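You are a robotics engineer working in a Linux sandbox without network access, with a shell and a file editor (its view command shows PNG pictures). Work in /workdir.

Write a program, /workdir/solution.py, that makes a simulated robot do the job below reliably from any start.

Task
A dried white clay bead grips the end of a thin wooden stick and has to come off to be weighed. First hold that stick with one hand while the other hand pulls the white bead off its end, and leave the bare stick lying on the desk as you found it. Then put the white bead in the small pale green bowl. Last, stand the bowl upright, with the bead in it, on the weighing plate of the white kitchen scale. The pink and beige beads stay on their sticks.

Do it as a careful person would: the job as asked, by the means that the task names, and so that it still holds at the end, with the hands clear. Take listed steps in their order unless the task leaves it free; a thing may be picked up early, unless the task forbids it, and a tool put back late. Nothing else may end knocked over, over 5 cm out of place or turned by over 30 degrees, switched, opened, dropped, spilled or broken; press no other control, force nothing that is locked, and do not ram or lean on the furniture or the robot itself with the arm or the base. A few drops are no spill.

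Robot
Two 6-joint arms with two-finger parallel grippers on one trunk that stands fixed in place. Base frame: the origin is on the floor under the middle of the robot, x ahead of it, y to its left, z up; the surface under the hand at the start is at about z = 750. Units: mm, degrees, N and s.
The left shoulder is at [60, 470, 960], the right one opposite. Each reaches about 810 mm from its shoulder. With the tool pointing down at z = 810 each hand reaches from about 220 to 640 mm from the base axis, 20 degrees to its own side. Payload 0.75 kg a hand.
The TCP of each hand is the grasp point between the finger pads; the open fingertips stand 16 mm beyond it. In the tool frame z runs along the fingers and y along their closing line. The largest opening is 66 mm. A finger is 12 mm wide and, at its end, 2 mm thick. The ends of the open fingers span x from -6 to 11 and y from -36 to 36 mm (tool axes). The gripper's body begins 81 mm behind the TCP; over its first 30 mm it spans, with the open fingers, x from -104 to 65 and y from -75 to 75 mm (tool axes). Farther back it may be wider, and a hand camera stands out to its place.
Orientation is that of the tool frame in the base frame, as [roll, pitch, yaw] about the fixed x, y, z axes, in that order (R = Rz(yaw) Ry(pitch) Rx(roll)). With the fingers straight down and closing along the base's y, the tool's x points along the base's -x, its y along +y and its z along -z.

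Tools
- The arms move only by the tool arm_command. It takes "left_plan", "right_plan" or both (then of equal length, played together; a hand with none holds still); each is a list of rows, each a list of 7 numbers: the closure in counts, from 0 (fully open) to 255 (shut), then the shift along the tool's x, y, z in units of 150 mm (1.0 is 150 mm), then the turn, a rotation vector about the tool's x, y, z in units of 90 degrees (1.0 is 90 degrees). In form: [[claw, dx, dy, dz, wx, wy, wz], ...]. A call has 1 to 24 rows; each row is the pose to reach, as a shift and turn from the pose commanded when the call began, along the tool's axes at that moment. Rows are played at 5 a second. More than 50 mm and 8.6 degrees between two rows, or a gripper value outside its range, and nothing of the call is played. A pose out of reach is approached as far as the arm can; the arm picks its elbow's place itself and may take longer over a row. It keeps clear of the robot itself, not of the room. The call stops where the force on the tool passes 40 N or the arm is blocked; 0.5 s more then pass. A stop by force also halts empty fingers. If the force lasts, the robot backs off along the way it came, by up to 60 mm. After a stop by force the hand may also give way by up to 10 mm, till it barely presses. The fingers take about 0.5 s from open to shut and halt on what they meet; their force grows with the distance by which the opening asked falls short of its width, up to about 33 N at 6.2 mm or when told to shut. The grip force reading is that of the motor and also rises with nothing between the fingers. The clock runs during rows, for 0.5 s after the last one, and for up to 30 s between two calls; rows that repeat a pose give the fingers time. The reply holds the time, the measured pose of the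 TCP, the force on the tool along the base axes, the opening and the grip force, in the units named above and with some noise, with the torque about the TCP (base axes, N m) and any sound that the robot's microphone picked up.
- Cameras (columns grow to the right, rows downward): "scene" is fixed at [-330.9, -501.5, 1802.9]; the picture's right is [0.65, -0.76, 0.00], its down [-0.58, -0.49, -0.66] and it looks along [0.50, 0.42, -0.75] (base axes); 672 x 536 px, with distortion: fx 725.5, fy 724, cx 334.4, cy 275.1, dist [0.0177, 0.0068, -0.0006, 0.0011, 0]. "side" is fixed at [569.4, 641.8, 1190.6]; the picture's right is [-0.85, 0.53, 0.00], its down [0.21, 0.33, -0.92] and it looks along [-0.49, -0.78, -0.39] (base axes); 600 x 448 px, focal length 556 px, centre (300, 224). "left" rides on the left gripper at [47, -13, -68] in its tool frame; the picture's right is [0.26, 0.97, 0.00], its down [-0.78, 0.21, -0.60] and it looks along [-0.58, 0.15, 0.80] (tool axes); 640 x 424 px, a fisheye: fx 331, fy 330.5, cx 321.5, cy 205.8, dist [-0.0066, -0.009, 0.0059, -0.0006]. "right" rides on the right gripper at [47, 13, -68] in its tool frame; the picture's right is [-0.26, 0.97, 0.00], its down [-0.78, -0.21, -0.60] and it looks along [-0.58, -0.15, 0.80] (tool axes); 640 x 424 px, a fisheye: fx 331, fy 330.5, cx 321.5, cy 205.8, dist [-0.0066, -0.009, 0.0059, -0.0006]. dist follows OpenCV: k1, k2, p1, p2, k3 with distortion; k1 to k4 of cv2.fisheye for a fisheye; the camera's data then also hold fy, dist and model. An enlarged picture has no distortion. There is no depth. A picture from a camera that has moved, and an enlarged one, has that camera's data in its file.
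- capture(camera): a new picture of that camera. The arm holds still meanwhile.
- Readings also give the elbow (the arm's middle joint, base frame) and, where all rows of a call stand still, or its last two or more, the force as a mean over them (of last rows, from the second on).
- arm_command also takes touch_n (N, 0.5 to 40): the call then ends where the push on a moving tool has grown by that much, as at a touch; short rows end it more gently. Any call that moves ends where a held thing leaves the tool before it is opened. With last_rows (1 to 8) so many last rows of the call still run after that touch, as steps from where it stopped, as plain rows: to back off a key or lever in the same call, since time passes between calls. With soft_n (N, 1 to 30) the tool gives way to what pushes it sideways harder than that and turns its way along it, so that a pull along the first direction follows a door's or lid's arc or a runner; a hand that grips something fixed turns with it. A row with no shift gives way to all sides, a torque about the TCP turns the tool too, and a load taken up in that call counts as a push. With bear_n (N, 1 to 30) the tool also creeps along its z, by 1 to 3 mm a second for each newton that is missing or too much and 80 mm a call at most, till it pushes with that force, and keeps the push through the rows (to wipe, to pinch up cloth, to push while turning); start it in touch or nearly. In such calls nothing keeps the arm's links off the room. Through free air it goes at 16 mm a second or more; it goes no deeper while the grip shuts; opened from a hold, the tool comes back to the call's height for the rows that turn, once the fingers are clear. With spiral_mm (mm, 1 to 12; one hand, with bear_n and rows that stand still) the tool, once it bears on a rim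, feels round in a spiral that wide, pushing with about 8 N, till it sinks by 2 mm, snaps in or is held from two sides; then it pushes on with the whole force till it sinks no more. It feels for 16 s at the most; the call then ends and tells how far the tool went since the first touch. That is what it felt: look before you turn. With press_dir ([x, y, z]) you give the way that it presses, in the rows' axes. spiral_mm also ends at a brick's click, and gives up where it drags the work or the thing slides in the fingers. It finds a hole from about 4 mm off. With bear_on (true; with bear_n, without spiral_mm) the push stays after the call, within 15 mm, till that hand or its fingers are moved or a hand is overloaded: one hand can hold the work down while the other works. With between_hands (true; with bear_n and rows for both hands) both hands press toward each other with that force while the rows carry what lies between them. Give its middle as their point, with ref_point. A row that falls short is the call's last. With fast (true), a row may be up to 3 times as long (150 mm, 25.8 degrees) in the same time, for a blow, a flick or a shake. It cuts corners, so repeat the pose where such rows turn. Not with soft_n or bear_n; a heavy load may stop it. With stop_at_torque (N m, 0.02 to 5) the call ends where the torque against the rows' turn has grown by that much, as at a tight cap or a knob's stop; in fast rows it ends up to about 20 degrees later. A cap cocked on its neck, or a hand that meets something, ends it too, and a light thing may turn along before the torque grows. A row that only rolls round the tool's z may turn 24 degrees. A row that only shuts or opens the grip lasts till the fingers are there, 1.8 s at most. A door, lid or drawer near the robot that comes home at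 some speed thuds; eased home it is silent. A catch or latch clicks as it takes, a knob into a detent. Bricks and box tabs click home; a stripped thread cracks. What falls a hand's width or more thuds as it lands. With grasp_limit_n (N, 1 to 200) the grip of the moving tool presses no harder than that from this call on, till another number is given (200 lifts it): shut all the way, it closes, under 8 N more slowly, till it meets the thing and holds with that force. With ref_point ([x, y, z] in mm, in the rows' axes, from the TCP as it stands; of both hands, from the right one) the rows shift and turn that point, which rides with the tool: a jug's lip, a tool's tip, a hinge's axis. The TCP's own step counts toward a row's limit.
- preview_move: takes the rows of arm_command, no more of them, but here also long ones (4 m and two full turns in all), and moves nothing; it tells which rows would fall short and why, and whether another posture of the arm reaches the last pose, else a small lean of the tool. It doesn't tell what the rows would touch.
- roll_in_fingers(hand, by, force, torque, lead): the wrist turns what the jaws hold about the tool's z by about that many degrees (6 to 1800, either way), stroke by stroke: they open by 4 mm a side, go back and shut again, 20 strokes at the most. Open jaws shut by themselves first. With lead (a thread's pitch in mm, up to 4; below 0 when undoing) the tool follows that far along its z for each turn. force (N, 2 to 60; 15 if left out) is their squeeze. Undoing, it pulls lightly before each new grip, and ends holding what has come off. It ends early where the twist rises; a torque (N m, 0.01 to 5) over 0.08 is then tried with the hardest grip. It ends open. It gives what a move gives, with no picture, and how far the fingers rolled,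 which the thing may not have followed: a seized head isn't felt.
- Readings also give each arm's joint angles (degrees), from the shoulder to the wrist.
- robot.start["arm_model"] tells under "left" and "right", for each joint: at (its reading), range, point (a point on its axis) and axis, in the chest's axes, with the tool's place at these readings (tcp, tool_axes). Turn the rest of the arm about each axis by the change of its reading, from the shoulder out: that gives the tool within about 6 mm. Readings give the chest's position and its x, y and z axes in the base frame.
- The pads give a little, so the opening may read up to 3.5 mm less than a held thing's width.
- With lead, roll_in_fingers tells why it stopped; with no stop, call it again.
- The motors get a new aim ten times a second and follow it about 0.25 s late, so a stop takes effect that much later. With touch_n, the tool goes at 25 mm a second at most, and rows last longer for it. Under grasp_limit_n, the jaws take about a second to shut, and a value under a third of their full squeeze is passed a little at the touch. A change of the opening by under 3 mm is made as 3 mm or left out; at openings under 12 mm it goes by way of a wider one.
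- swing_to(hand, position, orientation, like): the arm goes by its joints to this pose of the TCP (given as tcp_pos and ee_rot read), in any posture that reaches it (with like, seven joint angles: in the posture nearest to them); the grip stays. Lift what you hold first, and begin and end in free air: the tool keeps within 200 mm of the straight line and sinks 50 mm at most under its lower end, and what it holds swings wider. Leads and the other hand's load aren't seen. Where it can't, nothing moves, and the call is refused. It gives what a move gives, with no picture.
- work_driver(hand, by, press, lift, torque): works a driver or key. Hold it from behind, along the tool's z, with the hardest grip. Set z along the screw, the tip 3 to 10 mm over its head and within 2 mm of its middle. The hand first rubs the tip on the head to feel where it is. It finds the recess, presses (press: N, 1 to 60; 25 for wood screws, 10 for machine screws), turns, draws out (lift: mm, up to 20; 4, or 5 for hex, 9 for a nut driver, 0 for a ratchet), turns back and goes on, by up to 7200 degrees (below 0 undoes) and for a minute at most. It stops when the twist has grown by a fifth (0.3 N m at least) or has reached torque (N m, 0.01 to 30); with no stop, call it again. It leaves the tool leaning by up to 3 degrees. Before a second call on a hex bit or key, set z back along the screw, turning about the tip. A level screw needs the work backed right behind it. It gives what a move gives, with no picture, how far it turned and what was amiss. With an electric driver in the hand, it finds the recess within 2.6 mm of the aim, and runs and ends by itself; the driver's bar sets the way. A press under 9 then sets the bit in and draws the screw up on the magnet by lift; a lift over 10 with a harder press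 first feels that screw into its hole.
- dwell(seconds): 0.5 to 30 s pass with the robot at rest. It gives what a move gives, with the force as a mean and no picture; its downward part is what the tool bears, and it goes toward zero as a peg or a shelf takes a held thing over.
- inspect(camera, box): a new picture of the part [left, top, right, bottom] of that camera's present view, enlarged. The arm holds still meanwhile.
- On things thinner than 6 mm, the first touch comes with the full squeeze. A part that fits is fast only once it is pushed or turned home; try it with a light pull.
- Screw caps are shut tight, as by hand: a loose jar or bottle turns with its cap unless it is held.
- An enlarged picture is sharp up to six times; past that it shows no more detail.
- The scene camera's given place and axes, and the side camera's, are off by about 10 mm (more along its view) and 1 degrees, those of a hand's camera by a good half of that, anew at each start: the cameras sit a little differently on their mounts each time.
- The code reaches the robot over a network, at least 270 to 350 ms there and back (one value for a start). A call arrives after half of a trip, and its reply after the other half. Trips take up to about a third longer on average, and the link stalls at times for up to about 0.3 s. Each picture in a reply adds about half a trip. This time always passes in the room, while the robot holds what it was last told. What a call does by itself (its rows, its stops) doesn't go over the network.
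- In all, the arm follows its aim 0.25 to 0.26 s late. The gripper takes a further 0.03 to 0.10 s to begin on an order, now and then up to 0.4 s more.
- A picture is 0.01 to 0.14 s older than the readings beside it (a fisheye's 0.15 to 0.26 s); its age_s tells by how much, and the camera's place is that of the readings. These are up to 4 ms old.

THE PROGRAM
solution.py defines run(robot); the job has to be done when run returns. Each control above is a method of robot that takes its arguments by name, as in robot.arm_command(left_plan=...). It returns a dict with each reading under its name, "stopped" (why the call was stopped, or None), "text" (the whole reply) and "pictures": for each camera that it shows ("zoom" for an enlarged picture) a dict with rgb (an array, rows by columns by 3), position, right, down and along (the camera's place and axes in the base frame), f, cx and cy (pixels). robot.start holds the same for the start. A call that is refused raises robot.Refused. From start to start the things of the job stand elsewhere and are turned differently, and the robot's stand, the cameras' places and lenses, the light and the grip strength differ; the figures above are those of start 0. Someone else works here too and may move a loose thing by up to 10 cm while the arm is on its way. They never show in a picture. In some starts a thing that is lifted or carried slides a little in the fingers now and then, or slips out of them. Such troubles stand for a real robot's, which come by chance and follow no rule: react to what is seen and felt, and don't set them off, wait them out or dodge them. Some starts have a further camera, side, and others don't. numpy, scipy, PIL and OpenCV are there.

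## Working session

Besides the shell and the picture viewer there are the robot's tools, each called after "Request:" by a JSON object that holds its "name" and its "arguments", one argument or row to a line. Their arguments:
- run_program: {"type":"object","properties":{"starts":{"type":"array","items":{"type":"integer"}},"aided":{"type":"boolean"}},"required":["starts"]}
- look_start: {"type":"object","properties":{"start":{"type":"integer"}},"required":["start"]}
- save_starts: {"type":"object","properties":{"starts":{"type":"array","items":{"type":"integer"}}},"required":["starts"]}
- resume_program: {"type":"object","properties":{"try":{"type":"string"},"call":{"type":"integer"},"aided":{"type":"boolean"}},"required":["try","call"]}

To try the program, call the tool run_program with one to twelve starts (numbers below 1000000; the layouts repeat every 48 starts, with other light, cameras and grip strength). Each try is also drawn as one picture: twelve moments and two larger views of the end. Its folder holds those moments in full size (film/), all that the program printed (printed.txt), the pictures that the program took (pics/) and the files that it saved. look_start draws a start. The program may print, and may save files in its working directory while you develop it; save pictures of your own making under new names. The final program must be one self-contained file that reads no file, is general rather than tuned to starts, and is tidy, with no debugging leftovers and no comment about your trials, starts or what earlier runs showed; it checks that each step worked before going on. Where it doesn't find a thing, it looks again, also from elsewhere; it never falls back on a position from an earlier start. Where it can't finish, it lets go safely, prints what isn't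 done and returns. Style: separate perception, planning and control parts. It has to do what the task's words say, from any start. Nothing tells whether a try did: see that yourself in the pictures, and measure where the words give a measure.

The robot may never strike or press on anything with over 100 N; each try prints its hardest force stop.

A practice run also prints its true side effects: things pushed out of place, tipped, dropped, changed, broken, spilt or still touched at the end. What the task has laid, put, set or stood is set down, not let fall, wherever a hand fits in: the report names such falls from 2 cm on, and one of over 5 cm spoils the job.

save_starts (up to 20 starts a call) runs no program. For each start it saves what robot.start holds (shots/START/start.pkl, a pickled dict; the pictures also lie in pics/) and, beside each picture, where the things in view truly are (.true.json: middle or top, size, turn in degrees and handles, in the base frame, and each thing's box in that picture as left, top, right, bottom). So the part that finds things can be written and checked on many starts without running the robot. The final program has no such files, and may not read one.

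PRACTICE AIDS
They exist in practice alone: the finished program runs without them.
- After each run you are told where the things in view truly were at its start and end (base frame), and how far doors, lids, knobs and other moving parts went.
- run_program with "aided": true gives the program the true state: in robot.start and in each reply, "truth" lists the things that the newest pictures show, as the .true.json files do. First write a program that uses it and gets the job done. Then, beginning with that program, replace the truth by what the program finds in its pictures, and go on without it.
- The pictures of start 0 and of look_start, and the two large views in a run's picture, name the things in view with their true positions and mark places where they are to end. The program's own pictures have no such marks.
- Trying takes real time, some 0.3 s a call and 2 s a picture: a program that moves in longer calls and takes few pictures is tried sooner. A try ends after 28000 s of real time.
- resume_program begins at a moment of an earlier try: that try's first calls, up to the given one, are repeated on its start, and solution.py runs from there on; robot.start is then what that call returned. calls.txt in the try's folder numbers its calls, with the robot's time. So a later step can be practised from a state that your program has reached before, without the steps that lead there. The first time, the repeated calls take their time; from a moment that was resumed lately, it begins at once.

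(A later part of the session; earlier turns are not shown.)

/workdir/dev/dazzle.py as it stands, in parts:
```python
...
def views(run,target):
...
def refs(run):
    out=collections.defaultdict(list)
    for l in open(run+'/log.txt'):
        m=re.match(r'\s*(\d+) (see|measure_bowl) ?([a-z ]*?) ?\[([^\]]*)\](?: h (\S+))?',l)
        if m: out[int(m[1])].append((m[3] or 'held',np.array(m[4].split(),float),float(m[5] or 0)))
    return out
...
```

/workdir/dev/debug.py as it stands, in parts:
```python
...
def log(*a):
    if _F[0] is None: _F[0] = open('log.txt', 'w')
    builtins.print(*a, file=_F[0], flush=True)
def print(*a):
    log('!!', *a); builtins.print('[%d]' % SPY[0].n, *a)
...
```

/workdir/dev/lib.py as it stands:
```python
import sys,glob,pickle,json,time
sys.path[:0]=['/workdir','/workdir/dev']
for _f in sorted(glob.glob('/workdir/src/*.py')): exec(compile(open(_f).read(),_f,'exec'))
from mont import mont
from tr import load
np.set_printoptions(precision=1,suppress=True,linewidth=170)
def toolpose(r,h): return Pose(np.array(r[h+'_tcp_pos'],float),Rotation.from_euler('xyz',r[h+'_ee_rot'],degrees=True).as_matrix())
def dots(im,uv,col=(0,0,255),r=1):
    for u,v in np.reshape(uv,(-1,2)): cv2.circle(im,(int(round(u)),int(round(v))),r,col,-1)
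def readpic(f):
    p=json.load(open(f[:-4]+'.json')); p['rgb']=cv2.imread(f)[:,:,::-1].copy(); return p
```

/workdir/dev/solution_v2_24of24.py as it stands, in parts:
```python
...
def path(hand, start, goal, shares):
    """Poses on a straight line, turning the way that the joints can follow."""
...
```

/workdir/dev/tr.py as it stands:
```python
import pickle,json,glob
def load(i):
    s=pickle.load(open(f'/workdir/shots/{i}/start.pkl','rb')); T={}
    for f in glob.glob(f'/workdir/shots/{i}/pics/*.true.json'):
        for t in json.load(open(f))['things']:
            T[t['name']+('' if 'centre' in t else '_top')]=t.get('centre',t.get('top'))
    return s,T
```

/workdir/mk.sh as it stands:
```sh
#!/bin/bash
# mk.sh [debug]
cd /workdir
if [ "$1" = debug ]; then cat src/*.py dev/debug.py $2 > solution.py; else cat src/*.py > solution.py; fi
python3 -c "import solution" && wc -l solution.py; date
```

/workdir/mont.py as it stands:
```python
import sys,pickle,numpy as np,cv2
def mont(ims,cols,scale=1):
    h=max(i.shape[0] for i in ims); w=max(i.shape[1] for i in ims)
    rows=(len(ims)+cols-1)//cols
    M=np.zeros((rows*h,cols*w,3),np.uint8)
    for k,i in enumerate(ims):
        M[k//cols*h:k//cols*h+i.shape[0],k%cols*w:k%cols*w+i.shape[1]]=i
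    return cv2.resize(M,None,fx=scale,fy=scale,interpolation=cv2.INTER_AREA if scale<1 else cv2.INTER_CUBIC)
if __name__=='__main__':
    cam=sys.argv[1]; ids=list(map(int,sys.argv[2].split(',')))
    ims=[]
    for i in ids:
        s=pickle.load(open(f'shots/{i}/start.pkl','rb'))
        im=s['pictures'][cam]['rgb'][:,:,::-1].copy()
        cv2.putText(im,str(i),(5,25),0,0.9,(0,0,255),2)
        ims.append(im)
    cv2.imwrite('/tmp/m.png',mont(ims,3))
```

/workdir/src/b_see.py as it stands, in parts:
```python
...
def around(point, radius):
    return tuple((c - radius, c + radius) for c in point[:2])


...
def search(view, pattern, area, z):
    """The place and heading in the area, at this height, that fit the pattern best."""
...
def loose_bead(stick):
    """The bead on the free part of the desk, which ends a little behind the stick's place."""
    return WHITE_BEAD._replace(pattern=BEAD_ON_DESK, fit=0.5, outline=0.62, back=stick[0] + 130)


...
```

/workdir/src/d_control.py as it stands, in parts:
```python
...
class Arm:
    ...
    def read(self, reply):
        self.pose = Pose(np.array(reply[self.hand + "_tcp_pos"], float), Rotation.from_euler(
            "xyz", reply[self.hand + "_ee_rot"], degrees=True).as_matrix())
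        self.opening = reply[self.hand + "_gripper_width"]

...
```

```bash
cd /workdir; grep -h 'MISS\|vacated\|!!' runs/032_start*/log.txt runs/030_start{248,52837}/log.txt | cut -c1-170; echo; ls dev; echo; grep -l 'fetch_bead' runs/*/log.txt; echo; grep -H 'vacated' runs/*/log.txt | awk '$3>0.02' | head -20; diff <(cat src/*.py) <(head -$(cat src/*.py | wc -l) solution.py) | head
```

```text
!! While trying to stand the bowl on the scale: stopped in row 9 (left hand): the held thing left the tool; the commanded pose is now the measured one.
   96 MISS scale [330.1 249.8 765.5] h -1.1 fit 0.40 out 0.32 [0. 0.] [326.9 243.7 765.4]
  vacated 0.000
  vacated 0.000
  vacated 0.000
  vacated 0.000
  vacated 0.000
  vacated 0.000
   55 MISS bowl [ 292.1 -265.7  791.7] h 0.0 fit 0.36 out 0.12 [0.  1.2] [ 286.9 -246.7  779.5]
  vacated 0.000
  vacated 0.001
  vacated 0.000
    8 MISS stick with the white bead [418.3  61.3 763.9] h 208.8 fit 0.63 out 0.31 [0. 0.] [419.   60.  759.5]
  vacated 0.000
  125 MISS bowl [374.7 242.8 805. ] h 0.0 fit 0.62 out 0.22 [-0.7 -0.4] [370.3 244.6 801. ]

bowls.py
burnt.py
calls.py
dazzle.py
debug.py
dz_base.pkl
dzview.py
exp_base.py
leads3.py
lib.py
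margins.py
mkbowls.py
mkfault.py
mkreplay.py
old_tints.pkl
replay.py
scan.py
show.py
solution_v2_24of24.py
src_v2
t_coarse.py
t_fine.py
t_tint.py
tr.py

runs/010_start2/log.txt
runs/011_start17/log.txt
runs/012_start30/log.txt
runs/012_start31/log.txt
runs/016_start32/log.txt
runs/017_start32/log.txt
runs/017_start36/log.txt
runs/017_start38/log.txt

runs/020_start32/log.txt:  vacated 0.315
runs/020_start32/log.txt:  vacated 0.305
runs/020_start32/log.txt:  vacated 0.340
runs/020_start32/log.txt:  vacated 0.347
runs/020_start32/log.txt:  vacated 0.335
runs/020_start32/log.txt:  vacated 0.372
runs/020_start32/log.txt:  vacated 0.293
runs/020_start32/log.txt:  vacated 0.355
```

```bash
cd /workdir; cat dev/dazzle.py
```

```text
"""dazzle.py TARGET 'runs glob' [-v]: replay logged sightings with the hand cameras overexposed.
TARGET = level of the desk's lowest channel (0: leave as is). Dumps /tmp/dz_TARGET.pkl"""
exec(open('/workdir/dev/lib.py').read())
import re,os,collections
from multiprocessing import Pool
cv2.setNumThreads(1)
THINGS={t.name:t for t in (THREADED_STICK,STICK,WHITE_BEAD,GREEN_BOWL,WHITE_SCALE)}
def desk_level(pic):
    v=sample(pic['rgb'].min(2).astype(np.float32),Camera(pic).project(ground_grid(((230,450),(-480,480)),750,5.0)))
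    return np.median(v[v>0.6*np.percentile(v,95)])
def lit(pic,g):
    p=dict(pic)
    if g!=1: p['rgb']=np.clip(cv2.GaussianBlur(np.minimum(pic['rgb']*np.float32(g),255),(0,0),0.5)+np.random.RandomState(1).randn(*pic['rgb'].shape)*1.0,0,255).astype(np.uint8)
    return p
def views(run,target):
    L=pickle.load(open(run+'/log.pkl','rb')); start=pickle.load(open(run+'/start.pkl','rb'))
    files=[f for f in sorted(glob.glob(run+'/pics/*.png')) if not f.split('/')[-1].startswith('000')]
    pics={f.split('_')[-1][:-4]:readpic(f) for f in glob.glob(run+'/pics/000*.png')}
    gain={c:(target/desk_level(p) if target and c in SHOULDERS else 1) for c,p in pics.items()}
    start['pictures']={c:lit(p,gain[c]) for c,p in pics.items()}
    class R:
        def capture(s,camera): return {'pictures':{camera:s.pic}}
    r=R(); r.start=start; arms={h:Arm(h,start) for h in SHOULDERS}; cams=Cameras(r,arms); k=0
    for n,name,kw,rep in L:
        if name=='arm_command':
            for h,a in arms.items():
                a.read(rep)
                if h+'_plan' in kw: a.claw=round(kw[h+'_plan'][-1][0])
        elif name=='capture':
            c=kw['camera']; r.pic=lit(readpic(files[k]),gain[c]); k+=1
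            if c in SHOULDERS: yield n,c,cams.view(c),r.pic,cams
def refs(run):
    out=collections.defaultdict(list)
    for l in open(run+'/log.txt'):
        m=re.match(r'\s*(\d+) (see|measure_bowl) ?([a-z ]*?) ?\[([^\]]*)\](?: h (\S+))?',l)
        if m: out[int(m[1])].append((m[3] or 'held',np.array(m[4].split(),float),float(m[5] or 0)))
    return out
def one(a):
    run,target=a; ref=refs(run); res=[]; bowl=None
    for n,c,v,pic,cams in views(run,target):
        for name,p,h in ref.get(n,[]):
            d=np.linalg.norm(p-v.position); fill=None
            if name=='held':
                g=measure_bowl(v,p+[2,-2,1]); r=g; ok=g.score>0.25 and abs((g.p-p)@cams.arms[c].pose.R[:,1])<6
            else:
                t=THINGS[name]; q=p+[12,-9,0]
                if name=='scale':
                    if bowl is not None: v.hide(bowl_hull(bowl))
                    if d<205: t=known_scale(Sighting(p,h,0))
                r=search(v,t.pattern,around(q,100 if d>215 else 55),p[2]); g=t.refine(v,r)
                ok=r.score>=t.fit and g.score>=t.outline and abs(g.p[2]-r.p[2])<15+0.13*d
                if name=='bowl':
                    bowl=p
                    if d>150 and ok: fill=bool(bead_in_bowl(v,g))
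            res.append(dict(run=run,n=n,cam=c,name=name,d=d,ok=ok,fit=r.score,out=g.score,e=g.p-p,dh=wrap(2*(g.heading-h))/2,fill=fill,tilt=angle_between(g.normal,UP)))
    return res
if __name__=='__main__':
    target=int(sys.argv[1]); runs=sorted(sum((glob.glob(g) for g in sys.argv[2].split()),[]))
    res=sum(Pool(2).map(one,[(r,target) for r in runs],1),[])
    pickle.dump(res,open('/tmp/dz_%d.pkl'%target,'wb'))
    base={(r['run'],r['n'],r['name']):r for r in pickle.load(open('/workdir/dev/dz_base.pkl','rb'))} if os.path.exists('/workdir/dev/dz_base.pkl') else {}
    G=collections.defaultdict(list)
    for r in res: G[r['name'][:11],'far' if r['d']>215 else 'mid' if r['d']>150 else 'near'].append(r)
    for k,rs in sorted(G.items()):
        ok=[r for r in rs if r['ok']]; e=np.array([np.hypot(*r['e'][:2]) for r in ok]+[0]); z=np.array([abs(r['e'][2]) for r in ok]+[0])
        f=[(r['fill'],base.get((r['run'],r['n'],r['name']),r)['fill']) for r in ok if r['fill'] is not None]
        print('%-11s %-4s n%3d miss%3d  xy %.1f/%4.1f z %.1f/%4.1f >5:%2d  fit %.2f out %.2f'%(*k,len(rs),len(rs)-len(ok),np.percentile(e,80),e.max(),np.percentile(z,80),z.max(),(np.hypot(e,z)>5).sum(),np.percentile([r['fit'] for r in rs],20),np.percentile([r['out'] for r in rs],20)),
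              'fill lost %d/%d false %d'%(sum(b is True and not a for a,b in f),sum(b is True for a,b in f),sum(a and b is False for a,b in f)) if f else '')
    if '-v' in sys.argv:
        for r in res:
            if not r['ok'] or np.linalg.norm(r['e'])>8: print(r['run'][5:],r['n'],r['name'],'d%d'%r['d'],r['ok'],'fit %.2f out %.2f'%(r['fit'],r['out']),r['e'])
```

```bash
cd /workdir; cat dev/lib.py | head -30; cat dev/mkfault.py | head -40; cat > dev/loose3.py <<'E'
import sys
src=open('/workdir/dev/dazzle.py').read().split("if __name__")[0]; exec(src)
def one(a):
    run,target=a; ref=refs(run); out=[]
    for n,c,v,pic,cams in views(run,target):
        hits=[p for name,p,h in ref.get(n,[]) if name=='white bead' and p[2]<778]
        t=loose_bead(np.array([380.,0,750]))
        for p in hits:
            d=np.linalg.norm(p-v.position)
            r=search(v,t.pattern,around(p+[12,-9,0],110 if d>215 else 55),760.5); g=t.refine(v,r)
            out.append('%s %d d%d fit %.2f out %.2f err %s %s'%(run[5:],n,d,r.score,g.score,(g.p-p).round(1),'' if r.score>=t.fit and g.score>=t.outline else 'MISS'))
    return out
runs='010_start2 011_start17 012_start30 012_start31 016_start32 017_start32 017_start36 017_start38'.split()
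runs=['runs/'+r for r in runs if os.path.exists('runs/'+r+'/start.pkl')]
print(runs)
for l in sum(Pool(2).map(one,[(r,int(sys.argv[1])) for r in runs],1),[]): print(l)
E
time python3 dev/loose3.py 0
```

```text
import sys,glob,pickle,json,time
sys.path[:0]=['/workdir','/workdir/dev']
for _f in sorted(glob.glob('/workdir/src/*.py')): exec(compile(open(_f).read(),_f,'exec'))
from mont import mont
from tr import load
np.set_printoptions(precision=1,suppress=True,linewidth=170)
def toolpose(r,h): return Pose(np.array(r[h+'_tcp_pos'],float),Rotation.from_euler('xyz',r[h+'_ee_rot'],degrees=True).as_matrix())
def dots(im,uv,col=(0,0,255),r=1):
    for u,v in np.reshape(uv,(-1,2)): cv2.circle(im,(int(round(u)),int(round(v))),r,col,-1)
def readpic(f):
    p=json.load(open(f[:-4]+'.json')); p['rgb']=cv2.imread(f)[:,:,::-1].copy(); return p
"""mkfault.py start:fault ... -> /tmp/fault.py"""
import sys,pickle
T={}
for a in sys.argv[1:]:
    i,f=a.split(':'); s=pickle.load(open('/workdir/shots/%s/start.pkl'%i,'rb'))
    T[f]=[float(x) for x in list(s['left_tcp_pos'])+list(s['right_tcp_pos'])]
open('/tmp/fault.py','w').write('FAULTS = %r\n'%T+'''
# fault name: hand, function on the stack, which call of that function, share of the rows, rows open, opening
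KINDS = {
 'stick_lift': ('left', 'take_bead', 1, 0.2, 5, 14),
 'stick_meet': ('left', 'take_bead', 1, 0.8, 5, 14),
 'stick_pull': ('left', 'draw_bead', 0, 0.0, 9, 12),
 'bead_pull': ('right', 'draw_bead', 0, 0.0, 9, 32),
 'bead_off': ('right', 'draw_bead', 1, 0.1, 4, 32),
 'bead_wait': ('right', 'draw_bead', 1, 0.7, 4, 32),
 'bead_way': ('right', 'put_bead', 0, 0.3, 4, 32),
 'bare_way': ('left', 'lay_stick', 0, 0.3, 5, 14),
 'bowl_relay': ('right', 'carry_bowl', 0, 0.3, 5, 16),
 'bowl_way': ('left', 'carry_bowl', 0, 0.5, 5, 16),
 'bowl_edge': ('left', 'carry_bowl', 2, 0.35, 5, 16),
 'bowl_over': ('left', 'carry_bowl', 2, 0.75, 5, 16),
 'bowl_blip': ('left', 'carry_bowl', 0, 0.5, 1, 12),
}
_run2 = run
def run(robot):
    here = np.r_[robot.start['left_tcp_pos'], robot.start['right_tcp_pos']]
    name = min(FAULTS, key=lambda f: np.linalg.norm(here - FAULTS[f]))
    hand, where, nth, share, count, opening = KINDS[name.rstrip('0123456789')]
    class Faulty:
        start, Refused, seen = robot.start, robot.Refused, 0
        def __getattr__(s, n): return getattr(robot, n)
        def arm_command(s, **kw):
            if hand + '_plan' in kw and where in [f.name for f in traceback.extract_stack()] and kw[hand + '_plan'][0][0] == 255 and len(kw[hand + '_plan']) > 2 and np.abs(np.array(kw[hand + '_plan'])[:, 1:]).max() > 0.02 or where == 'draw_bead' and hand == 'left' and where in [f.name for f in traceback.extract_stack()]:
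                s.seen += 1
                if s.seen == nth + 1 - (where == 'take_bead'):
                    print('FAULT', name)
                    n = len(next(iter(kw.values())))
                    kw = {k: [list(r) for r in v] for k, v in kw.items()}
                    rows = kw.setdefault(hand + '_plan', [[255, 0, 0, 0, 0, 0, 0] for _ in range(n)])
                    for r in rows[int(share * n):int(share * n) + count]: r[0] = 255 * (1 - opening / 66)
['runs/010_start2', 'runs/011_start17', 'runs/012_start30', 'runs/012_start31', 'runs/016_start32', 'runs/017_start32', 'runs/017_start36', 'runs/017_start38']
010_start2 57 d284 fit 0.43 out 1.00 err [-2.  -2.3  7.9] MISS
010_start2 59 d284 fit 0.43 out 1.00 err [-2.1 -2.5  8.4] MISS
010_start2 85 d286 fit 0.45 out 0.96 err [-5.8 -5.6 19. ] MISS
010_start2 91 d280 fit 0.46 out 1.00 err [-5.  -5.  16.8] MISS
010_start2 97 d280 fit 0.46 out 0.97 err [-4.9 -4.6 15.8] MISS
010_start2 103 d282 fit 0.46 out 0.99 err [-5.4 -5.2 17.6] MISS
010_start2 107 d297 fit 0.45 out 1.00 err [-5.4 -5.2 18.7] MISS
010_start2 142 d284 fit 0.47 out 0.54 err [ 57.5 -45.2 -11.4] MISS
011_start17 57 d283 fit 0.35 out 1.00 err [-0. -0.  0.] MISS
011_start17 59 d282 fit 0.36 out 1.00 err [0. 0. 0.] MISS
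011_start17 83 d291 fit 0.36 out 1.00 err [ 0.  -0.1  0. ] MISS
011_start17 127 d254 fit 0.89 out 1.00 err [ 0. -0.  0.] 
011_start17 154 d187 fit 0.92 out 1.00 err [ 0.   0.  -0.1] 
011_start17 158 d141 fit 0.92 out 1.00 err [ 0.  0. -0.] 
011_start17 160 d114 fit 0.90 out 1.00 err [-0. -0.  0.] 
011_start17 178 d284 fit 0.36 out 0.43 err [103.8 100.   10.8] MISS
011_start17 182 d279 fit 0.38 out 0.38 err [-64.4  70.9  16.8] MISS
011_start17 210 d282 fit 0.55 out 0.60 err [ 54.6 -36.2 -15.4] MISS
012_start30 48 d342 fit 0.60 out 0.89 err [ 2.2 -5.7 -9.2] 
012_start30 54 d191 fit 0.68 out 1.00 err [ 0.   0.  -0.2] 
012_start30 56 d188 fit 0.70 out 1.00 err [ 0.  -0.  -0.1] 
012_start30 60 d142 fit 0.68 out 1.00 err [ 0. -0.  0.] 
012_start30 62 d114 fit 0.64 out 1.00 err [-0.  -0.   0.1] 
012_start30 78 d276 fit 0.28 out 0.43 err [ 84.  -55.1  -8.5] MISS
012_start30 80 d276 fit 0.30 out 0.46 err [ 86.5 -54.9 -12.3] MISS
012_start30 109 d306 fit 0.31 out 0.61 err [-0.2  0.1  0. ] MISS
012_start30 115 d271 fit 0.22 out 0.58 err [-0.1  0.1  0. ] MISS
012_start30 158 d284 fit 0.59 out 0.50 err [0.2 0.  0. ] MISS
012_start30 192 d270 fit 0.45 out 0.53 err [-40.1 -57.3  19.3] MISS
012_start30 196 d188 fit 0.39 out 0.54 err [-34.9 -54.7  13.5] MISS
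012_start30 204 d263 fit 0.51 out 0.35 err [ 45.7 -90.5   5. ] MISS
012_start30 206 d143 fit 0.36 out 0.40 err [-31.  -59.6   3.3] MISS
012_start30 211 d266 fit 0.53 out 0.39 err [ 47.5 -91.1   3.2] MISS
012_start30 215 d193 fit 0.41 out 0.51 err [-33.5 -53.5  15.4] MISS
012_start30 223 d265 fit 0.51 out 0.32 err [ 50.7 -91.4   3.5] MISS
012_start30 225 d146 fit 0.37 out 0.40 err [-31.1 -58.2   4.9] MISS
012_start30 230 d268 fit 0.52 out 0.39 err [ 41.7 -89.4  10.4] MISS
012_start30 234 d190 fit 0.40 out 0.53 err [-33.1 -52.1  17. ] MISS
012_start30 238 d140 fit 0.38 out 0.44 err [-30.7 -60.1   2.3] MISS
012_start30 244 d265 fit 0.52 out 0.38 err [ 43.5 -89.1  11.3] MISS
012_start30 246 d145 fit 0.38 out 0.42 err [-31.5 -58.3   5. ] MISS
012_start30 251 d266 fit 0.52 out 0.32 err [ 49.4 -91.6   1.6] MISS
012_start30 255 d192 fit 0.41 out 0.53 err [-33.  -51.9  17.5] MISS
012_start30 259 d139 fit 0.38 out 0.40 err [-31.7 -58.1   4.8] MISS
012_start30 265 d266 fit 0.52 out 0.39 err [ 46.5 -90.4   4.9] MISS
012_start30 267 d145 fit 0.36 out 0.36 err [-34.2 -56.3   7.1] MISS
012_start30 272 d265 fit 0.51 out 0.33 err [ 41.7 -88.7  11.1] MISS
012_start30 276 d192 fit 0.41 out 0.51 err [-33.9 -53.5  15.8] MISS
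012_start30 284 d266 fit 0.51 out 0.29 err [ 48.6 -91.2   4. ] MISS
012_start30 286 d146 fit 0.38 out 0.42 err [-34.  -56.    7.5] MISS
012_start31 59 d283 fit 0.87 out 0.97 err [ 43.8 -61.1   0. ] 
012_start31 61 d283 fit 0.90 out 1.00 err [ 44.6 -61.1   0. ] 
012_start31 87 d267 fit 0.30 out 0.21 err [ 122.4 -108.5    5.9] MISS
012_start31 93 d265 fit 0.29 out 0.22 err [ 122.2 -108.1    5.7] MISS
012_start31 99 d264 fit 0.31 out 0.24 err [ 124.6 -112.9    3.6] MISS
012_start31 105 d265 fit 0.28 out 0.21 err [ 123.7 -103.8    3.5] MISS
012_start31 109 d281 fit 0.30 out 0.22 err [ 122.  -105.2    5.4] MISS
012_start31 159 d248 fit 0.90 out 1.00 err [ 0. -0.  0.] 
012_start31 186 d182 fit 0.91 out 1.00 err [0. 0. 0.] 
012_start31 190 d134 fit 0.90 out 1.00 err [0. 0. 0.] 
012_start31 192 d108 fit 0.87 out 0.88 err [ 0.4  0.4 -0.7] 
012_start31 209 d271 fit 0.41 out 0.50 err [-38.8  78.9  12.4] MISS
012_start31 213 d257 fit 0.37 out 0.33 err [91.7 93.3 12. ] MISS
012_start31 244 d276 fit 0.68 out 0.50 err [ 88.8 -10.4  -9.9] MISS
017_start32 112 d260 fit 0.73 out 0.93 err [0.1 0.1 0. ] 
017_start32 115 d181 fit 0.74 out 0.97 err [-0.1 -0.   0. ] 
017_start32 119 d139 fit 0.75 out 0.94 err [0.1 0.1 0. ] 
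017_start32 121 d139 fit 0.74 out 0.94 err [0.2 0.  0. ] 
017_start32 136 d257 fit 0.73 out 0.81 err [ 0.2 -0.1  0. ] 
017_start32 139 d180 fit 0.67 out 0.94 err [-0.  0.  0.] 
017_start32 143 d137 fit 0.76 out 0.96 err [0.2 0.1 0. ] 
017_start32 145 d137 fit 0.74 out 1.00 err [0.1 0.  0. ] 
017_start32 160 d257 fit 0.79 out 0.90 err [0.1 0.1 0. ] 
017_start32 163 d180 fit 0.66 out 0.99 err [0.1 0.1 0.3] 
017_start32 167 d137 fit 0.75 out 0.94 err [ 0.3 -0.   0. ] 
017_start32 169 d137 fit 0.75 out 1.00 err [0.2 0.2 0. ] 
017_start32 184 d255 fit 0.74 out 0.85 err [ 0.1 -0.1  0. ] 
017_start32 187 d180 fit 0.65 out 1.00 err [0.1 0.4 0.7] 
017_start32 191 d140 fit 0.74 out 1.00 err [ 0.1 -0.   0. ] 
017_start32 193 d139 fit 0.74 out 1.00 err [0.3 0.1 0. ] 
017_start32 208 d257 fit 0.77 out 0.90 err [0.2 0.  0. ] 
017_start32 211 d179 fit 0.66 out 1.00 err [0.4 0.  1.2] 
017_start32 215 d140 fit 0.74 out 0.93 err [0.3 0.4 0. ] 
017_start32 217 d139 fit 0.73 out 1.00 err [0.3 0.1 0. ] 
017_start32 232 d256 fit 0.76 out 0.76 err [0.1 0.  0. ] 
017_start32 235 d180 fit 0.66 out 0.96 err [-0.   0.1  0. ] 
017_start32 239 d139 fit 0.75 out 1.00 err [0.2 0.1 0. ] 
017_start32 241 d138 fit 0.74 out 0.97 err [ 0.2 -0.   0. ] 
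017_start32 256 d257 fit 0.70 out 0.79 err [ 0.1 -0.2  0. ] 
017_start32 259 d179 fit 0.65 out 1.00 err [0.1 0.1 0. ] 
017_start32 263 d141 fit 0.72 out 0.92 err [ 0.1 -0.   0. ] 
017_start32 265 d140 fit 0.74 out 1.00 err [0.3 0.1 0. ] 
017_start32 280 d256 fit 0.78 out 0.90 err [0.1 0.1 0. ] 
017_start32 283 d181 fit 0.67 out 0.93 err [-0.   0.1  0. ] 
017_start32 287 d141 fit 0.74 out 1.00 err [0.1 0.1 0. ] 
017_start32 289 d139 fit 0.73 out 1.00 err [0.1 0.  0. ] 
real	0m43.257s
user	1m9.565s
sys	0m1.851s
```

```bash
cd /workdir; for r in 010_start2:57 010_start2:85 010_start2:142 011_start17:57 011_start17:83 011_start17:178 012_start30:78 012_start30:109 012_start30:158 012_start31:87 012_start31:209; do grep -E "^ +${r#*:} see" runs/${r%:*}/log.txt | cut -c1-70 | sed "s/^/${r%:*}/"; done; python3 - <<'E'
import cv2,pickle,glob,mont
ims=[]
for run,ns in (('012_start30',(192,196,206)),('010_start2',(57,)),('011_start17',(57,)),('012_start31',(87,))):
    L=pickle.load(open(f'runs/{run}/log.pkl','rb'))
    files=[f for f in sorted(glob.glob(f'runs/{run}/pics/*.png')) if not f.split('/')[-1].startswith('000')]
    caps=[n for n,name,kw,rep in L if name=='capture']
    for n in ns: ims.append(cv2.imread(files[caps.index(n)]))
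cv2.imwrite('/tmp/m.png',mont.mont(ims,3,0.8))
E
tail -8 dev/mkfault.py
```

```text
010_start2   57 see bowl [ 232.3 -198.1  785.3] h 0.0 fit 0.66 out 0.91 [-0.1 -0
010_start2   57 see white bead [ 229.7 -200.4  752.6] h 0.0 fit 0.81 out 1.00 [0
010_start2   85 see white bead [ 265.8 -113.4  741.5] h 0.0 fit 0.72 out 0.89 [0
010_start2  142 see bowl [311.2 207.4 800.6] h 0.0 fit 0.72 out 0.71 [1.9 2. ] 
010_start2  142 see white bead [314.5 208.9 777.9] h 0.0 fit 0.74 out 0.90 [0. 0
011_start17   57 see bowl [ 297.9 -171.4  782. ] h 0.0 fit 0.69 out 0.94 [0.5 0.7
011_start17   57 see white bead [ 291.3 -164.8  760.5] h 0.0 fit 0.77 out 1.00 [0
011_start17   83 see bowl [ 243.6 -114.7  784.2] h 0.0 fit 0.68 out 0.96 [-0.3  1
011_start17   83 see white bead [239.3 -97.  760.5] h 0.0 fit 0.71 out 1.00 [0. 0
011_start17  178 see bowl [293.   78.  784.2] h 0.0 fit 0.68 out 0.91 [ 0.7 -0.2]
011_start17  178 see white bead [302.8  82.5 760.5] h 0.0 fit 0.79 out 0.97 [0. 0
012_start30   78 see bowl [ 337.1 -204.7  784.5] h 0.0 fit 0.65 out 1.00 [0.1 0.8
012_start30   78 see white bead [ 337.1 -205.4  772.6] h 0.0 fit 0.66 out 0.85 [0
012_start30  109 see white bead [ 645.9 -248.9  760.5] h 0.0 fit 0.65 out 0.62 [0
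012_start30  158 see white bead [235.8 223.2 760.5] h 0.0 fit 0.61 out 0.50 [0. 0
012_start31   87 see white bead [308.8 -88.6 760.5] h 0.0 fit 0.66 out 0.81 [0. 0
012_start31  209 see bowl [282.3  87.6 774.7] h 0.0 fit 0.67 out 1.00 [-1.7  3.3]
012_start31  209 see white bead [284.   92.5 760.5] h 0.0 fit 0.76 out 0.89 [0. 0
                    rows = kw.setdefault(hand + '_plan', [[255, 0, 0, 0, 0, 0, 0] for _ in range(n)])
                    for r in rows[int(share * n):int(share * n) + count]: r[0] = 255 * (1 - opening / 66)
                    extra = min(4, 24 - n)
                    for v in kw.values(): v += [list(v[-1]) for _ in range(extra)]
                    for r in rows[len(rows) - max(extra, 1):]: r[0] = 255
            return robot.arm_command(**kw)
    _run2(Faulty())
''')
```

View /tmp/m.png

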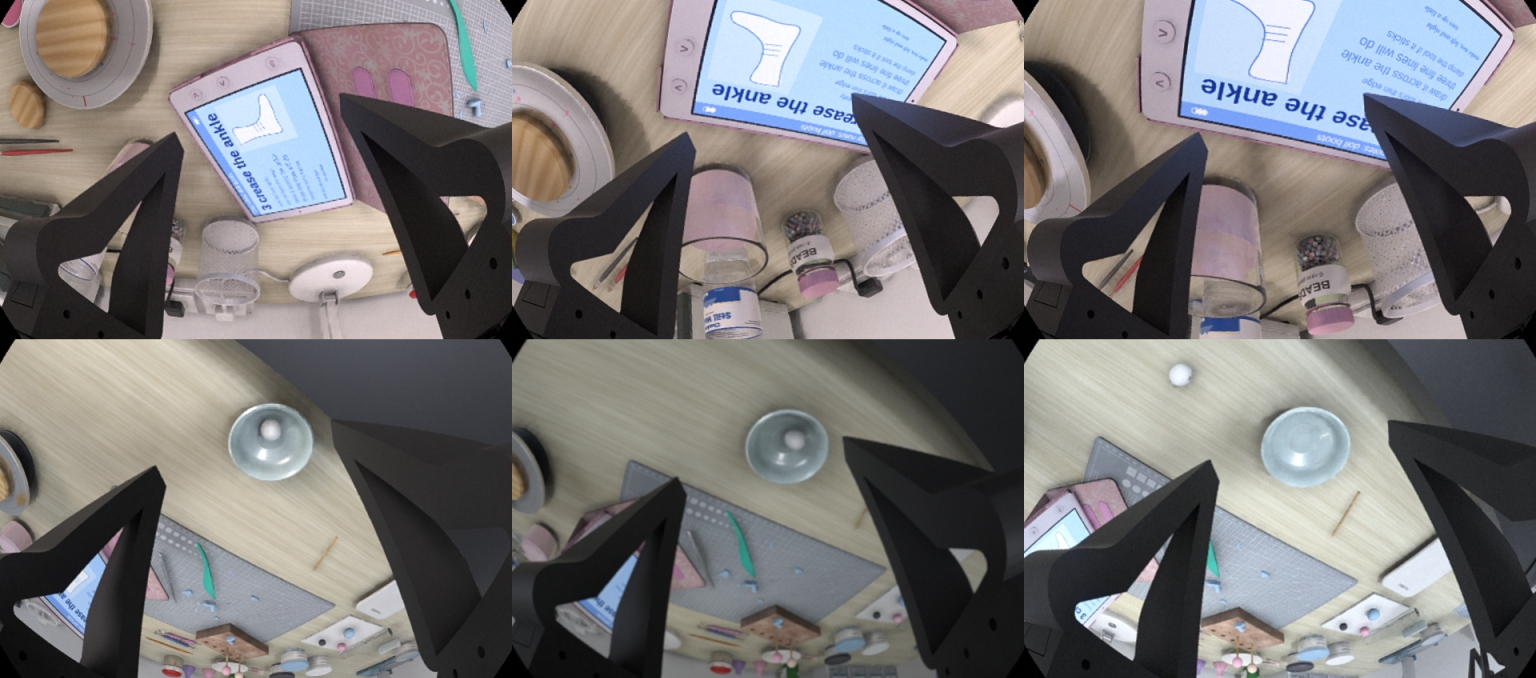

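```bash
cd /workdir; python3 dev/mkfault.py 201:bead_off 203:bead_way 206:stick_meet 210:bead_pull 213:bare_way 217:bowl_over && ./mk.sh debug /tmp/fault.py
```

```text
1563 solution.py
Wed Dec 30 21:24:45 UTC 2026
```

Request:
{"name": "run_program", "arguments": {
  "starts": [201,203,206,210,213,217]
}}

```text
start 201: the program ran to its end; ended at 238 s after 145 calls; force stops 0; side effects: none; picture: runs/033_start201/film.png
truly, at the start (base frame, mm): white bead stick middle [483.0, -14.0, 756.0], turned -90.0 degrees; white clay bead middle [446.0, -29.0, 760.0], turned -90.0 degrees; bead bowl top [379.0, -151.0, 757.0], turned -130.0 degrees; bead bowl middle [379.0, -151.0, 767.0], turned -130.0 degrees; kitchen scale pan top [478.0, 200.0, 768.0], turned -90.0 degrees; kitchen scale tare button middle [397.0, 161.0, 769.0], slid to -0.0 (shut 0.0, open 2.0); kitchen scale middle [460.0, 200.0, 759.0], turned -90.0 degrees; blue clay ball middle [615.0, 235.0, 769.0]; clay trimming middle [605.0, -94.0, 754.0], turned -90.0 degrees; green modelling tool middle [633.0, -128.0, 756.0], turned 37.0 degrees; white work tile middle [645.0, 260.0, 753.0], turned -88.0 degrees; steel detail rod middle [694.0, -170.0, 756.0], turned 36.0 degrees
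truly, at the end (base frame, mm): white bead stick middle [484.0, -18.0, 752.0], turned -70.0 degrees; white clay bead middle [469.0, 191.0, 785.0], turned 147.0 degrees; bead bowl top [481.0, 199.0, 775.0], turned -86.0 degrees; bead bowl middle [481.0, 199.0, 785.0], turned -86.0 degrees; kitchen scale pan top [478.0, 200.0, 768.0], turned -90.0 degrees; kitchen scale tare button middle [397.0, 161.0, 769.0], slid to -0.0 (shut 0.0, open 2.0); kitchen scale middle [460.0, 200.0, 759.0], turned -90.0 degrees; blue clay ball middle [615.0, 235.0, 769.0]; striped work cloth middle [415.0, 632.0, 752.0], its own corners [[300.0, 728.0, 751.0], [314.0, 525.0, 751.0], [523.0, 542.0, 751.0], [506.0, 744.0, 753.0]], 94% lying open; clear rolling paddle middle [615.0, 445.0, 767.0], turned -94.0 degrees; clear clay roller middle [645.0, 363.0, 762.0], turned -89.0 degrees; white work tile middle [645.0, 260.0, 753.0], turned -88.0 degrees; offcut tub lid middle [610.0, 555.0, 792.0], turned -82.0 degrees; tablet back key middle [695.0, -356.0, 827.0], slid to -0.0 (shut 0.0, open 1.0); large display base middle [650.0, -510.0, 802.0], turned -90.0 degrees; turntable plate middle [650.0, -510.0, 791.0], turned to -0.0 degrees (shut 0.0, open 360.0)
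truly, parts that move: kitchen scale tare button slides from 0 (shut) to 2 (open) mm: -0 at the start, -0 to -0 on the way, -0 at the end; turntable plate turns from 0 (shut) to 360 (open) degrees: -0 at the start, -0 to -0 on the way, -0 at the end; tablet power key slides from 0 (shut) to 1 (open) mm: -0 at the start, -0 to -0 on the way, -0 at the end; tablet back key slides from 0 (shut) to 1 (open) mm: -0 at the start, -0 to -0 on the way, -0 at the end
[30] FAULT bead_off
[31] While trying to pull the white bead off its stick: a hand lost its hold in the pull.

start 203: the program ran to its end; ended at 354 s after 225 calls; force stops 0; side effects: none; picture: runs/033_start203/film.png
truly, at the start (base frame, mm): white bead stick middle [383.0, 36.0, 756.0], turned -90.0 degrees; white clay bead middle [346.0, 21.0, 760.0], turned -90.0 degrees; bead bowl top [337.0, -66.0, 757.0], turned 151.0 degrees; bead bowl middle [337.0, -66.0, 767.0], turned 151.0 degrees; kitchen scale pan top [378.0, 250.0, 768.0], turned -90.0 degrees; kitchen scale tare button middle [297.0, 211.0, 769.0], slid to -0.0 (shut 0.0, open 2.0); kitchen scale middle [360.0, 250.0, 759.0], turned -90.0 degrees; blue clay ball middle [515.0, 285.0, 769.0]; white work tile middle [545.0, 310.0, 753.0], turned -88.0 degrees; black clay ball middle [588.0, 275.0, 765.0]; pink clay ball middle [580.0, 345.0, 768.0]; clear clay roller middle [545.0, 413.0, 762.0], turned -89.0 degrees; pointed clay offcut middle [535.0, 21.0, 755.0]; clay trimming middle [505.0, -44.0, 754.0], turned -90.0 degrees; clear rolling paddle middle [515.0, 495.0, 767.0], turned -94.0 degrees; green modelling tool middle [533.0, -78.0, 756.0], turned 37.0 degrees
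truly, at the end (base frame, mm): white bead stick middle [381.0, 35.0, 752.0], turned -68.0 degrees; white clay bead middle [379.0, 258.0, 785.0], turned 153.0 degrees; bead bowl top [379.0, 255.0, 775.0], turned -100.0 degrees; bead bowl middle [379.0, 255.0, 785.0], turned -100.0 degrees; kitchen scale pan top [378.0, 250.0, 768.0], turned -90.0 degrees; kitchen scale middle [360.0, 250.0, 759.0], turned -90.0 degrees; kitchen scale tare button middle [297.0, 211.0, 769.0], slid to -0.0 (shut 0.0, open 2.0); blue clay ball middle [515.0, 285.0, 769.0]; white work tile middle [545.0, 310.0, 753.0], turned -88.0 degrees; large display base middle [550.0, -460.0, 802.0], turned -90.0 degrees; clear clay roller middle [545.0, 413.0, 762.0], turned -89.0 degrees; turntable plate middle [550.0, -460.0, 791.0], turned to -0.0 degrees (shut 0.0, open 360.0); tablet back key middle [595.0, -306.0, 827.0], slid to -0.0 (shut 0.0, open 1.0); tablet next key middle [607.0, -318.0, 852.0], slid to -0.0 (shut 0.0, open 1.0); tablet power key middle [577.0, -287.0, 787.0], slid to -0.0 (shut 0.0, open 1.0); clear rolling paddle middle [515.0, 495.0, 767.0], turned -94.0 degrees
truly, parts that move: kitchen scale tare button slides from 0 (shut) to 2 (open) mm: -0 at the start, -0 to -0 on the way, -0 at the end; turntable plate turns from 0 (shut) to 360 (open) degrees: -0 at the start, -0 to -0 on the way, -0 at the end; tablet back key slides from 0 (shut) to 1 (open) mm: -0 at the start, -0 to -0 on the way, -0 at the end; tablet next key slides from 0 (shut) to 1 (open) mm: -0 at the start, -0 to -0 on the way, -0 at the end; tablet power key slides from 0 (shut) to 1 (open) mm: -0 at the start, -0 to -0 on the way, -0 at the end; tablet holder turns from 0 (shut) to -45 (open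) degrees: 0.1 at the start, 0.1 to 0.1 on the way, 0.1 at the end
[45] FAULT bead_way
[50] While trying to put the bead in the bowl: the bead slipped out of the fingers.
[130] While trying to stand the bowl on the scale: the bead is not in the bowl.

start 206: the program ran to its end; ended at 227 s after 120 calls; force stops 0; side effects: none; picture: runs/033_start206/film.png
truly, at the start (base frame, mm): white bead stick middle [333.0, 86.0, 756.0], turned -90.0 degrees; white clay bead middle [296.0, 71.0, 760.0], turned -90.0 degrees; bead bowl top [223.0, -90.0, 757.0], turned 178.0 degrees; bead bowl middle [223.0, -90.0, 767.0], turned 178.0 degrees; kitchen scale pan top [328.0, 300.0, 768.0], turned -90.0 degrees; large display base middle [500.0, -410.0, 802.0], turned -90.0 degrees; turntable plate middle [500.0, -410.0, 791.0], turned to -0.0 degrees (shut 0.0, open 360.0); blue clay ball middle [465.0, 335.0, 769.0]; kitchen scale middle [310.0, 300.0, 759.0], turned -90.0 degrees; pink paint pan middle [450.0, -535.0, 756.0], turned -90.0 degrees; modelling turntable middle [500.0, -410.0, 766.0], turned -90.0 degrees; kitchen scale tare button middle [247.0, 261.0, 769.0], slid to -0.0 (shut 0.0, open 2.0); white work tile middle [495.0, 360.0, 753.0], turned -88.0 degrees; blue paint pan middle [450.0, -600.0, 756.0], turned -90.0 degrees; black clay ball middle [538.0, 325.0, 765.0]; pink clay ball middle [530.0, 395.0, 768.0]
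truly, at the end (base frame, mm): white bead stick middle [334.0, 85.0, 752.0], turned 112.0 degrees; white clay bead middle [321.0, 295.0, 786.0], turned -80.0 degrees; bead bowl top [333.0, 305.0, 775.0], turned -172.0 degrees; bead bowl middle [333.0, 305.0, 785.0], turned -172.0 degrees; kitchen scale pan top [328.0, 300.0, 768.0], turned -90.0 degrees; kitchen scale middle [310.0, 300.0, 759.0], turned -90.0 degrees; kitchen scale tare button middle [247.0, 261.0, 769.0], slid to -0.0 (shut 0.0, open 2.0); blue clay ball middle [465.0, 335.0, 769.0]; large display base middle [500.0, -410.0, 802.0], turned -90.0 degrees; turntable plate middle [500.0, -410.0, 791.0], turned to -0.0 degrees (shut 0.0, open 360.0); white work tile middle [495.0, 360.0, 753.0], turned -88.0 degrees; modelling turntable middle [500.0, -410.0, 766.0], turned -90.0 degrees; tablet next key middle [557.0, -268.0, 852.0], slid to -0.0 (shut 0.0, open 1.0); tablet back key middle [545.0, -256.0, 827.0], slid to -0.0 (shut 0.0, open 1.0); tablet power key middle [527.0, -237.0, 787.0], slid to -0.0 (shut 0.0, open 1.0); pink clay ball middle [530.0, 395.0, 768.0]
truly, parts that move: turntable plate turns from 0 (shut) to 360 (open) degrees: -0 at the start, -0 to -0 on the way, -0 at the end; kitchen scale tare button slides from 0 (shut) to 2 (open) mm: -0 at the start, -0 to -0 on the way, -0 at the end; tablet next key slides from 0 (shut) to 1 (open) mm: -0 at the start, -0 to -0 on the way, -0 at the end; tablet back key slides from 0 (shut) to 1 (open) mm: -0 at the start, -0 to -0 on the way, -0 at the end; tablet power key slides from 0 (shut) to 1 (open) mm: -0 at the start, -0 to -0 on the way, -0 at the end
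[20] FAULT stick_meet
[21] While trying to pull the white bead off its stick: the stick slipped out of the fingers.

start 210: the program ran to its end; ended at 245 s after 137 calls; force stops 0; side effects: none; picture: runs/033_start210/film.png
truly, at the start (base frame, mm): white bead stick middle [333.0, -14.0, 756.0], turned -90.0 degrees; white clay bead middle [296.0, -29.0, 760.0], turned -90.0 degrees; bead bowl top [347.0, -276.0, 757.0], turned -164.0 degrees; bead bowl middle [347.0, -276.0, 767.0], turned -164.0 degrees; kitchen scale pan top [328.0, 200.0, 768.0], turned -90.0 degrees; lamp head middle [652.0, -190.0, 1115.0], turned to 15.0 degrees (shut 0.0, open 30.0); tablet next key middle [557.0, -368.0, 852.0], slid to -0.0 (shut 0.0, open 1.0); tablet back key middle [545.0, -356.0, 827.0], slid to -0.0 (shut 0.0, open 1.0); kitchen scale tare button middle [247.0, 161.0, 769.0], slid to -0.0 (shut 0.0, open 2.0); tablet power key middle [527.0, -337.0, 787.0], slid to -0.0 (shut 0.0, open 1.0); kitchen scale middle [310.0, 200.0, 759.0], turned -90.0 degrees; white tablet middle [608.0, -294.0, 818.0], turned -136.0 degrees; tablet holder middle [611.0, -297.0, 817.0], turned to 0.1 degrees (shut 0.0, open -45.0); steel detail rod middle [544.0, -170.0, 756.0], turned 36.0 degrees; large display base middle [500.0, -510.0, 802.0], turned -90.0 degrees; tablet case stand middle [624.0, -311.0, 794.0], turned to 0.0 degrees (shut 0.0, open -40.0)
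truly, at the end (base frame, mm): white bead stick middle [332.0, -17.0, 752.0], turned -69.0 degrees; white clay bead middle [327.0, 175.0, 785.0], turned 74.0 degrees; bead bowl top [327.0, 191.0, 775.0], turned -118.0 degrees; bead bowl middle [327.0, 191.0, 785.0], turned -118.0 degrees; kitchen scale pan top [328.0, 200.0, 768.0], turned -90.0 degrees; kitchen scale middle [310.0, 200.0, 759.0], turned -90.0 degrees; blue clay ball middle [465.0, 235.0, 769.0]; kitchen scale tare button middle [247.0, 161.0, 769.0], slid to -0.0 (shut 0.0, open 2.0); clear clay roller middle [495.0, 363.0, 762.0], turned -89.0 degrees; clear rolling paddle middle [465.0, 445.0, 767.0], turned -94.0 degrees; tablet back key middle [545.0, -356.0, 827.0], slid to -0.0 (shut 0.0, open 1.0); tablet next key middle [557.0, -368.0, 852.0], slid to -0.0 (shut 0.0, open 1.0); tablet power key middle [527.0, -337.0, 787.0], slid to -0.0 (shut 0.0, open 1.0); white work tile middle [495.0, 260.0, 753.0], turned -88.0 degrees; pink clay ball middle [530.0, 295.0, 768.0]; large display base middle [500.0, -510.0, 802.0], turned -90.0 degrees
truly, parts that move: lamp head turns from 0 (shut) to 30 (open) degrees: 15 at the start, 15 to 15 on the way, 15 at the end; tablet next key slides from 0 (shut) to 1 (open) mm: -0 at the start, -0 to -0 on the way, -0 at the end; tablet back key slides from 0 (shut) to 1 (open) mm: -0 at the start, -0 to -0 on the way, -0 at the end; kitchen scale tare button slides from 0 (shut) to 2 (open) mm: -0 at the start, -0 to -0 on the way, -0 at the end; tablet power key slides from 0 (shut) to 1 (open) mm: -0 at the start, -0 to -0 on the way, -0 at the end; tablet holder turns from 0 (shut) to -45 (open) degrees: 0.1 at the start, 0.1 to 0.1 on the way, 0.1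 at the end; tablet case stand turns from 0 (shut) to -40 (open) degrees: 0 at the start, 0 to 0 on the way, 0 at the end; turntable plate turns from 0 (shut) to 360 (open) degrees: -0 at the start, -0 to -0 on the way, -0 at the end
[29] FAULT bead_pull
[33] While trying to pull the white bead off its stick: a hand lost its hold in the pull.

start 213: the program ran to its end; ended at 209 s after 120 calls; force stops 0; side effects: none; picture: runs/033_start213/film.png
truly, at the start (base frame, mm): white bead stick middle [383.0, -14.0, 756.0], turned -90.0 degrees; white clay bead middle [346.0, -29.0, 760.0], turned -90.0 degrees; bead bowl top [312.0, -111.0, 757.0], turned 105.0 degrees; bead bowl middle [312.0, -111.0, 767.0], turned 105.0 degrees; kitchen scale pan top [378.0, 200.0, 768.0], turned -90.0 degrees; kitchen scale tare button middle [297.0, 161.0, 769.0], slid to -0.0 (shut 0.0, open 2.0); kitchen scale middle [360.0, 200.0, 759.0], turned -90.0 degrees; blue clay ball middle [515.0, 235.0, 769.0]; pointed clay offcut middle [535.0, -29.0, 755.0]; clay trimming middle [505.0, -94.0, 754.0], turned -90.0 degrees; white work tile middle [545.0, 260.0, 753.0], turned -88.0 degrees; black clay ball middle [588.0, 225.0, 765.0]; green modelling tool middle [533.0, -128.0, 756.0], turned 37.0 degrees; lamp head middle [702.0, -190.0, 1115.0], turned to 15.0 degrees (shut 0.0, open 30.0); pink clay ball middle [580.0, 295.0, 768.0]; creased clay boot middle [603.0, -78.0, 758.0]
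truly, at the end (base frame, mm): white bead stick middle [383.0, -16.0, 752.0], turned -70.0 degrees; white clay bead middle [360.0, 208.0, 785.0], turned 5.0 degrees; bead bowl top [367.0, 197.0, 775.0], turned 115.0 degrees; bead bowl middle [367.0, 197.0, 785.0], turned 115.0 degrees; kitchen scale pan top [378.0, 200.0, 768.0], turned -90.0 degrees; kitchen scale middle [360.0, 200.0, 759.0], turned -90.0 degrees; kitchen scale tare button middle [297.0, 161.0, 769.0], slid to -0.0 (shut 0.0, open 2.0); blue clay ball middle [515.0, 235.0, 769.0]; clear rolling paddle middle [515.0, 445.0, 767.0], turned -94.0 degrees; clear clay roller middle [545.0, 363.0, 762.0], turned -89.0 degrees; tablet power key middle [577.0, -337.0, 787.0], slid to -0.0 (shut 0.0, open 1.0); tablet back key middle [595.0, -356.0, 827.0], slid to -0.0 (shut 0.0, open 1.0); white work tile middle [545.0, 260.0, 753.0], turned -88.0 degrees; tablet next key middle [607.0, -368.0, 852.0], slid to -0.0 (shut 0.0, open 1.0); pink clay ball middle [580.0, 295.0, 768.0]; large display base middle [550.0, -510.0, 802.0], turned -90.0 degrees
truly, parts that move: kitchen scale tare button slides from 0 (shut) to 2 (open) mm: -0 at the start, -0 to -0 on the way, -0 at the end; lamp head turns from 0 (shut) to 30 (open) degrees: 15 at the start, 15 to 15 on the way, 15 at the end; tablet power key slides from 0 (shut) to 1 (open) mm: -0 at the start, -0 to -0 on the way, -0 at the end; tablet back key slides from 0 (shut) to 1 (open) mm: -0 at the start, -0 to -0 on the way, -0 at the end; tablet next key slides from 0 (shut) to 1 (open) mm: -0 at the start, -0 to -0 on the way, -0 at the end; turntable plate turns from 0 (shut) to 360 (open) degrees: -0 at the start, -0 to -0 on the way, -0 at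 the end
[36] FAULT bare_way
[38] While trying to lay the bare stick where it was: the stick slipped out of the fingers.

start 217: the program ran to its end; ended at 198 s after 121 calls; force stops 0; side effects: none; picture: runs/033_start217/film.png
truly, at the start (base frame, mm): white bead stick middle [333.0, 36.0, 756.0], turned -90.0 degrees; white clay bead middle [296.0, 21.0, 760.0], turned -90.0 degrees; bead bowl top [260.0, -267.0, 757.0], turned 143.0 degrees; bead bowl middle [260.0, -267.0, 767.0], turned 143.0 degrees; kitchen scale pan top [328.0, 250.0, 768.0], turned -90.0 degrees; pointed clay offcut middle [485.0, 21.0, 755.0]; clay trimming middle [455.0, -44.0, 754.0], turned -90.0 degrees; kitchen scale tare button middle [247.0, 211.0, 769.0], slid to -0.0 (shut 0.0, open 2.0); green modelling tool middle [483.0, -78.0, 756.0], turned 37.0 degrees; kitchen scale middle [310.0, 250.0, 759.0], turned -90.0 degrees; tablet next key middle [557.0, -318.0, 852.0], slid to -0.0 (shut 0.0, open 1.0); lamp head middle [652.0, -140.0, 1115.0], turned to 15.0 degrees (shut 0.0, open 30.0); tablet back key middle [545.0, -306.0, 827.0], slid to -0.0 (shut 0.0, open 1.0); creased clay boot middle [553.0, -28.0, 758.0]; clay trimming middle [551.0, -59.0, 753.0], turned -90.0 degrees; smooth clay boot middle [613.0, 61.0, 783.0]
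truly, at the end (base frame, mm): white bead stick middle [333.0, 33.0, 752.0], turned -68.0 degrees; white clay bead middle [332.0, 238.0, 786.0], turned 19.0 degrees; bead bowl top [340.0, 250.0, 775.0], turned -175.0 degrees; bead bowl middle [340.0, 250.0, 785.0], turned -175.0 degrees; kitchen scale pan top [328.0, 250.0, 768.0], turned -90.0 degrees; kitchen scale middle [310.0, 250.0, 759.0], turned -90.0 degrees; kitchen scale tare button middle [247.0, 211.0, 769.0], slid to -0.0 (shut 0.0, open 2.0); blue clay ball middle [465.0, 285.0, 769.0]; white work tile middle [495.0, 310.0, 753.0], turned -88.0 degrees; clear clay roller middle [495.0, 413.0, 762.0], turned -89.0 degrees; tablet back key middle [545.0, -306.0, 827.0], slid to -0.0 (shut 0.0, open 1.0); tablet next key middle [557.0, -318.0, 852.0], slid to -0.0 (shut 0.0, open 1.0); large display base middle [500.0, -460.0, 802.0], turned -90.0 degrees; tablet power key middle [527.0, -287.0, 787.0], slid to -0.0 (shut 0.0, open 1.0); turntable plate middle [500.0, -460.0, 791.0], turned to -0.0 degrees (shut 0.0, open 360.0); pink clay ball middle [530.0, 345.0, 768.0]
truly, parts that move: kitchen scale tare button slides from 0 (shut) to 2 (open) mm: -0 at the start, -0 to -0 on the way, -0 at the end; tablet next key slides from 0 (shut) to 1 (open) mm: -0 at the start, -0 to -0 on the way, -0 at the end; lamp head turns from 0 (shut) to 30 (open) degrees: 15 at the start, 15 to 15 on the way, 15 at the end; tablet back key slides from 0 (shut) to 1 (open) mm: -0 at the start, -0 to -0 on the way, -0 at the end; tablet power key slides from 0 (shut) to 1 (open) mm: -0 at the start, -0 to -0 on the way, -0 at the end; turntable plate turns from 0 (shut) to 360 (open) degrees: -0 at the start, -0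 to -0 on the way, -0 at the end
```

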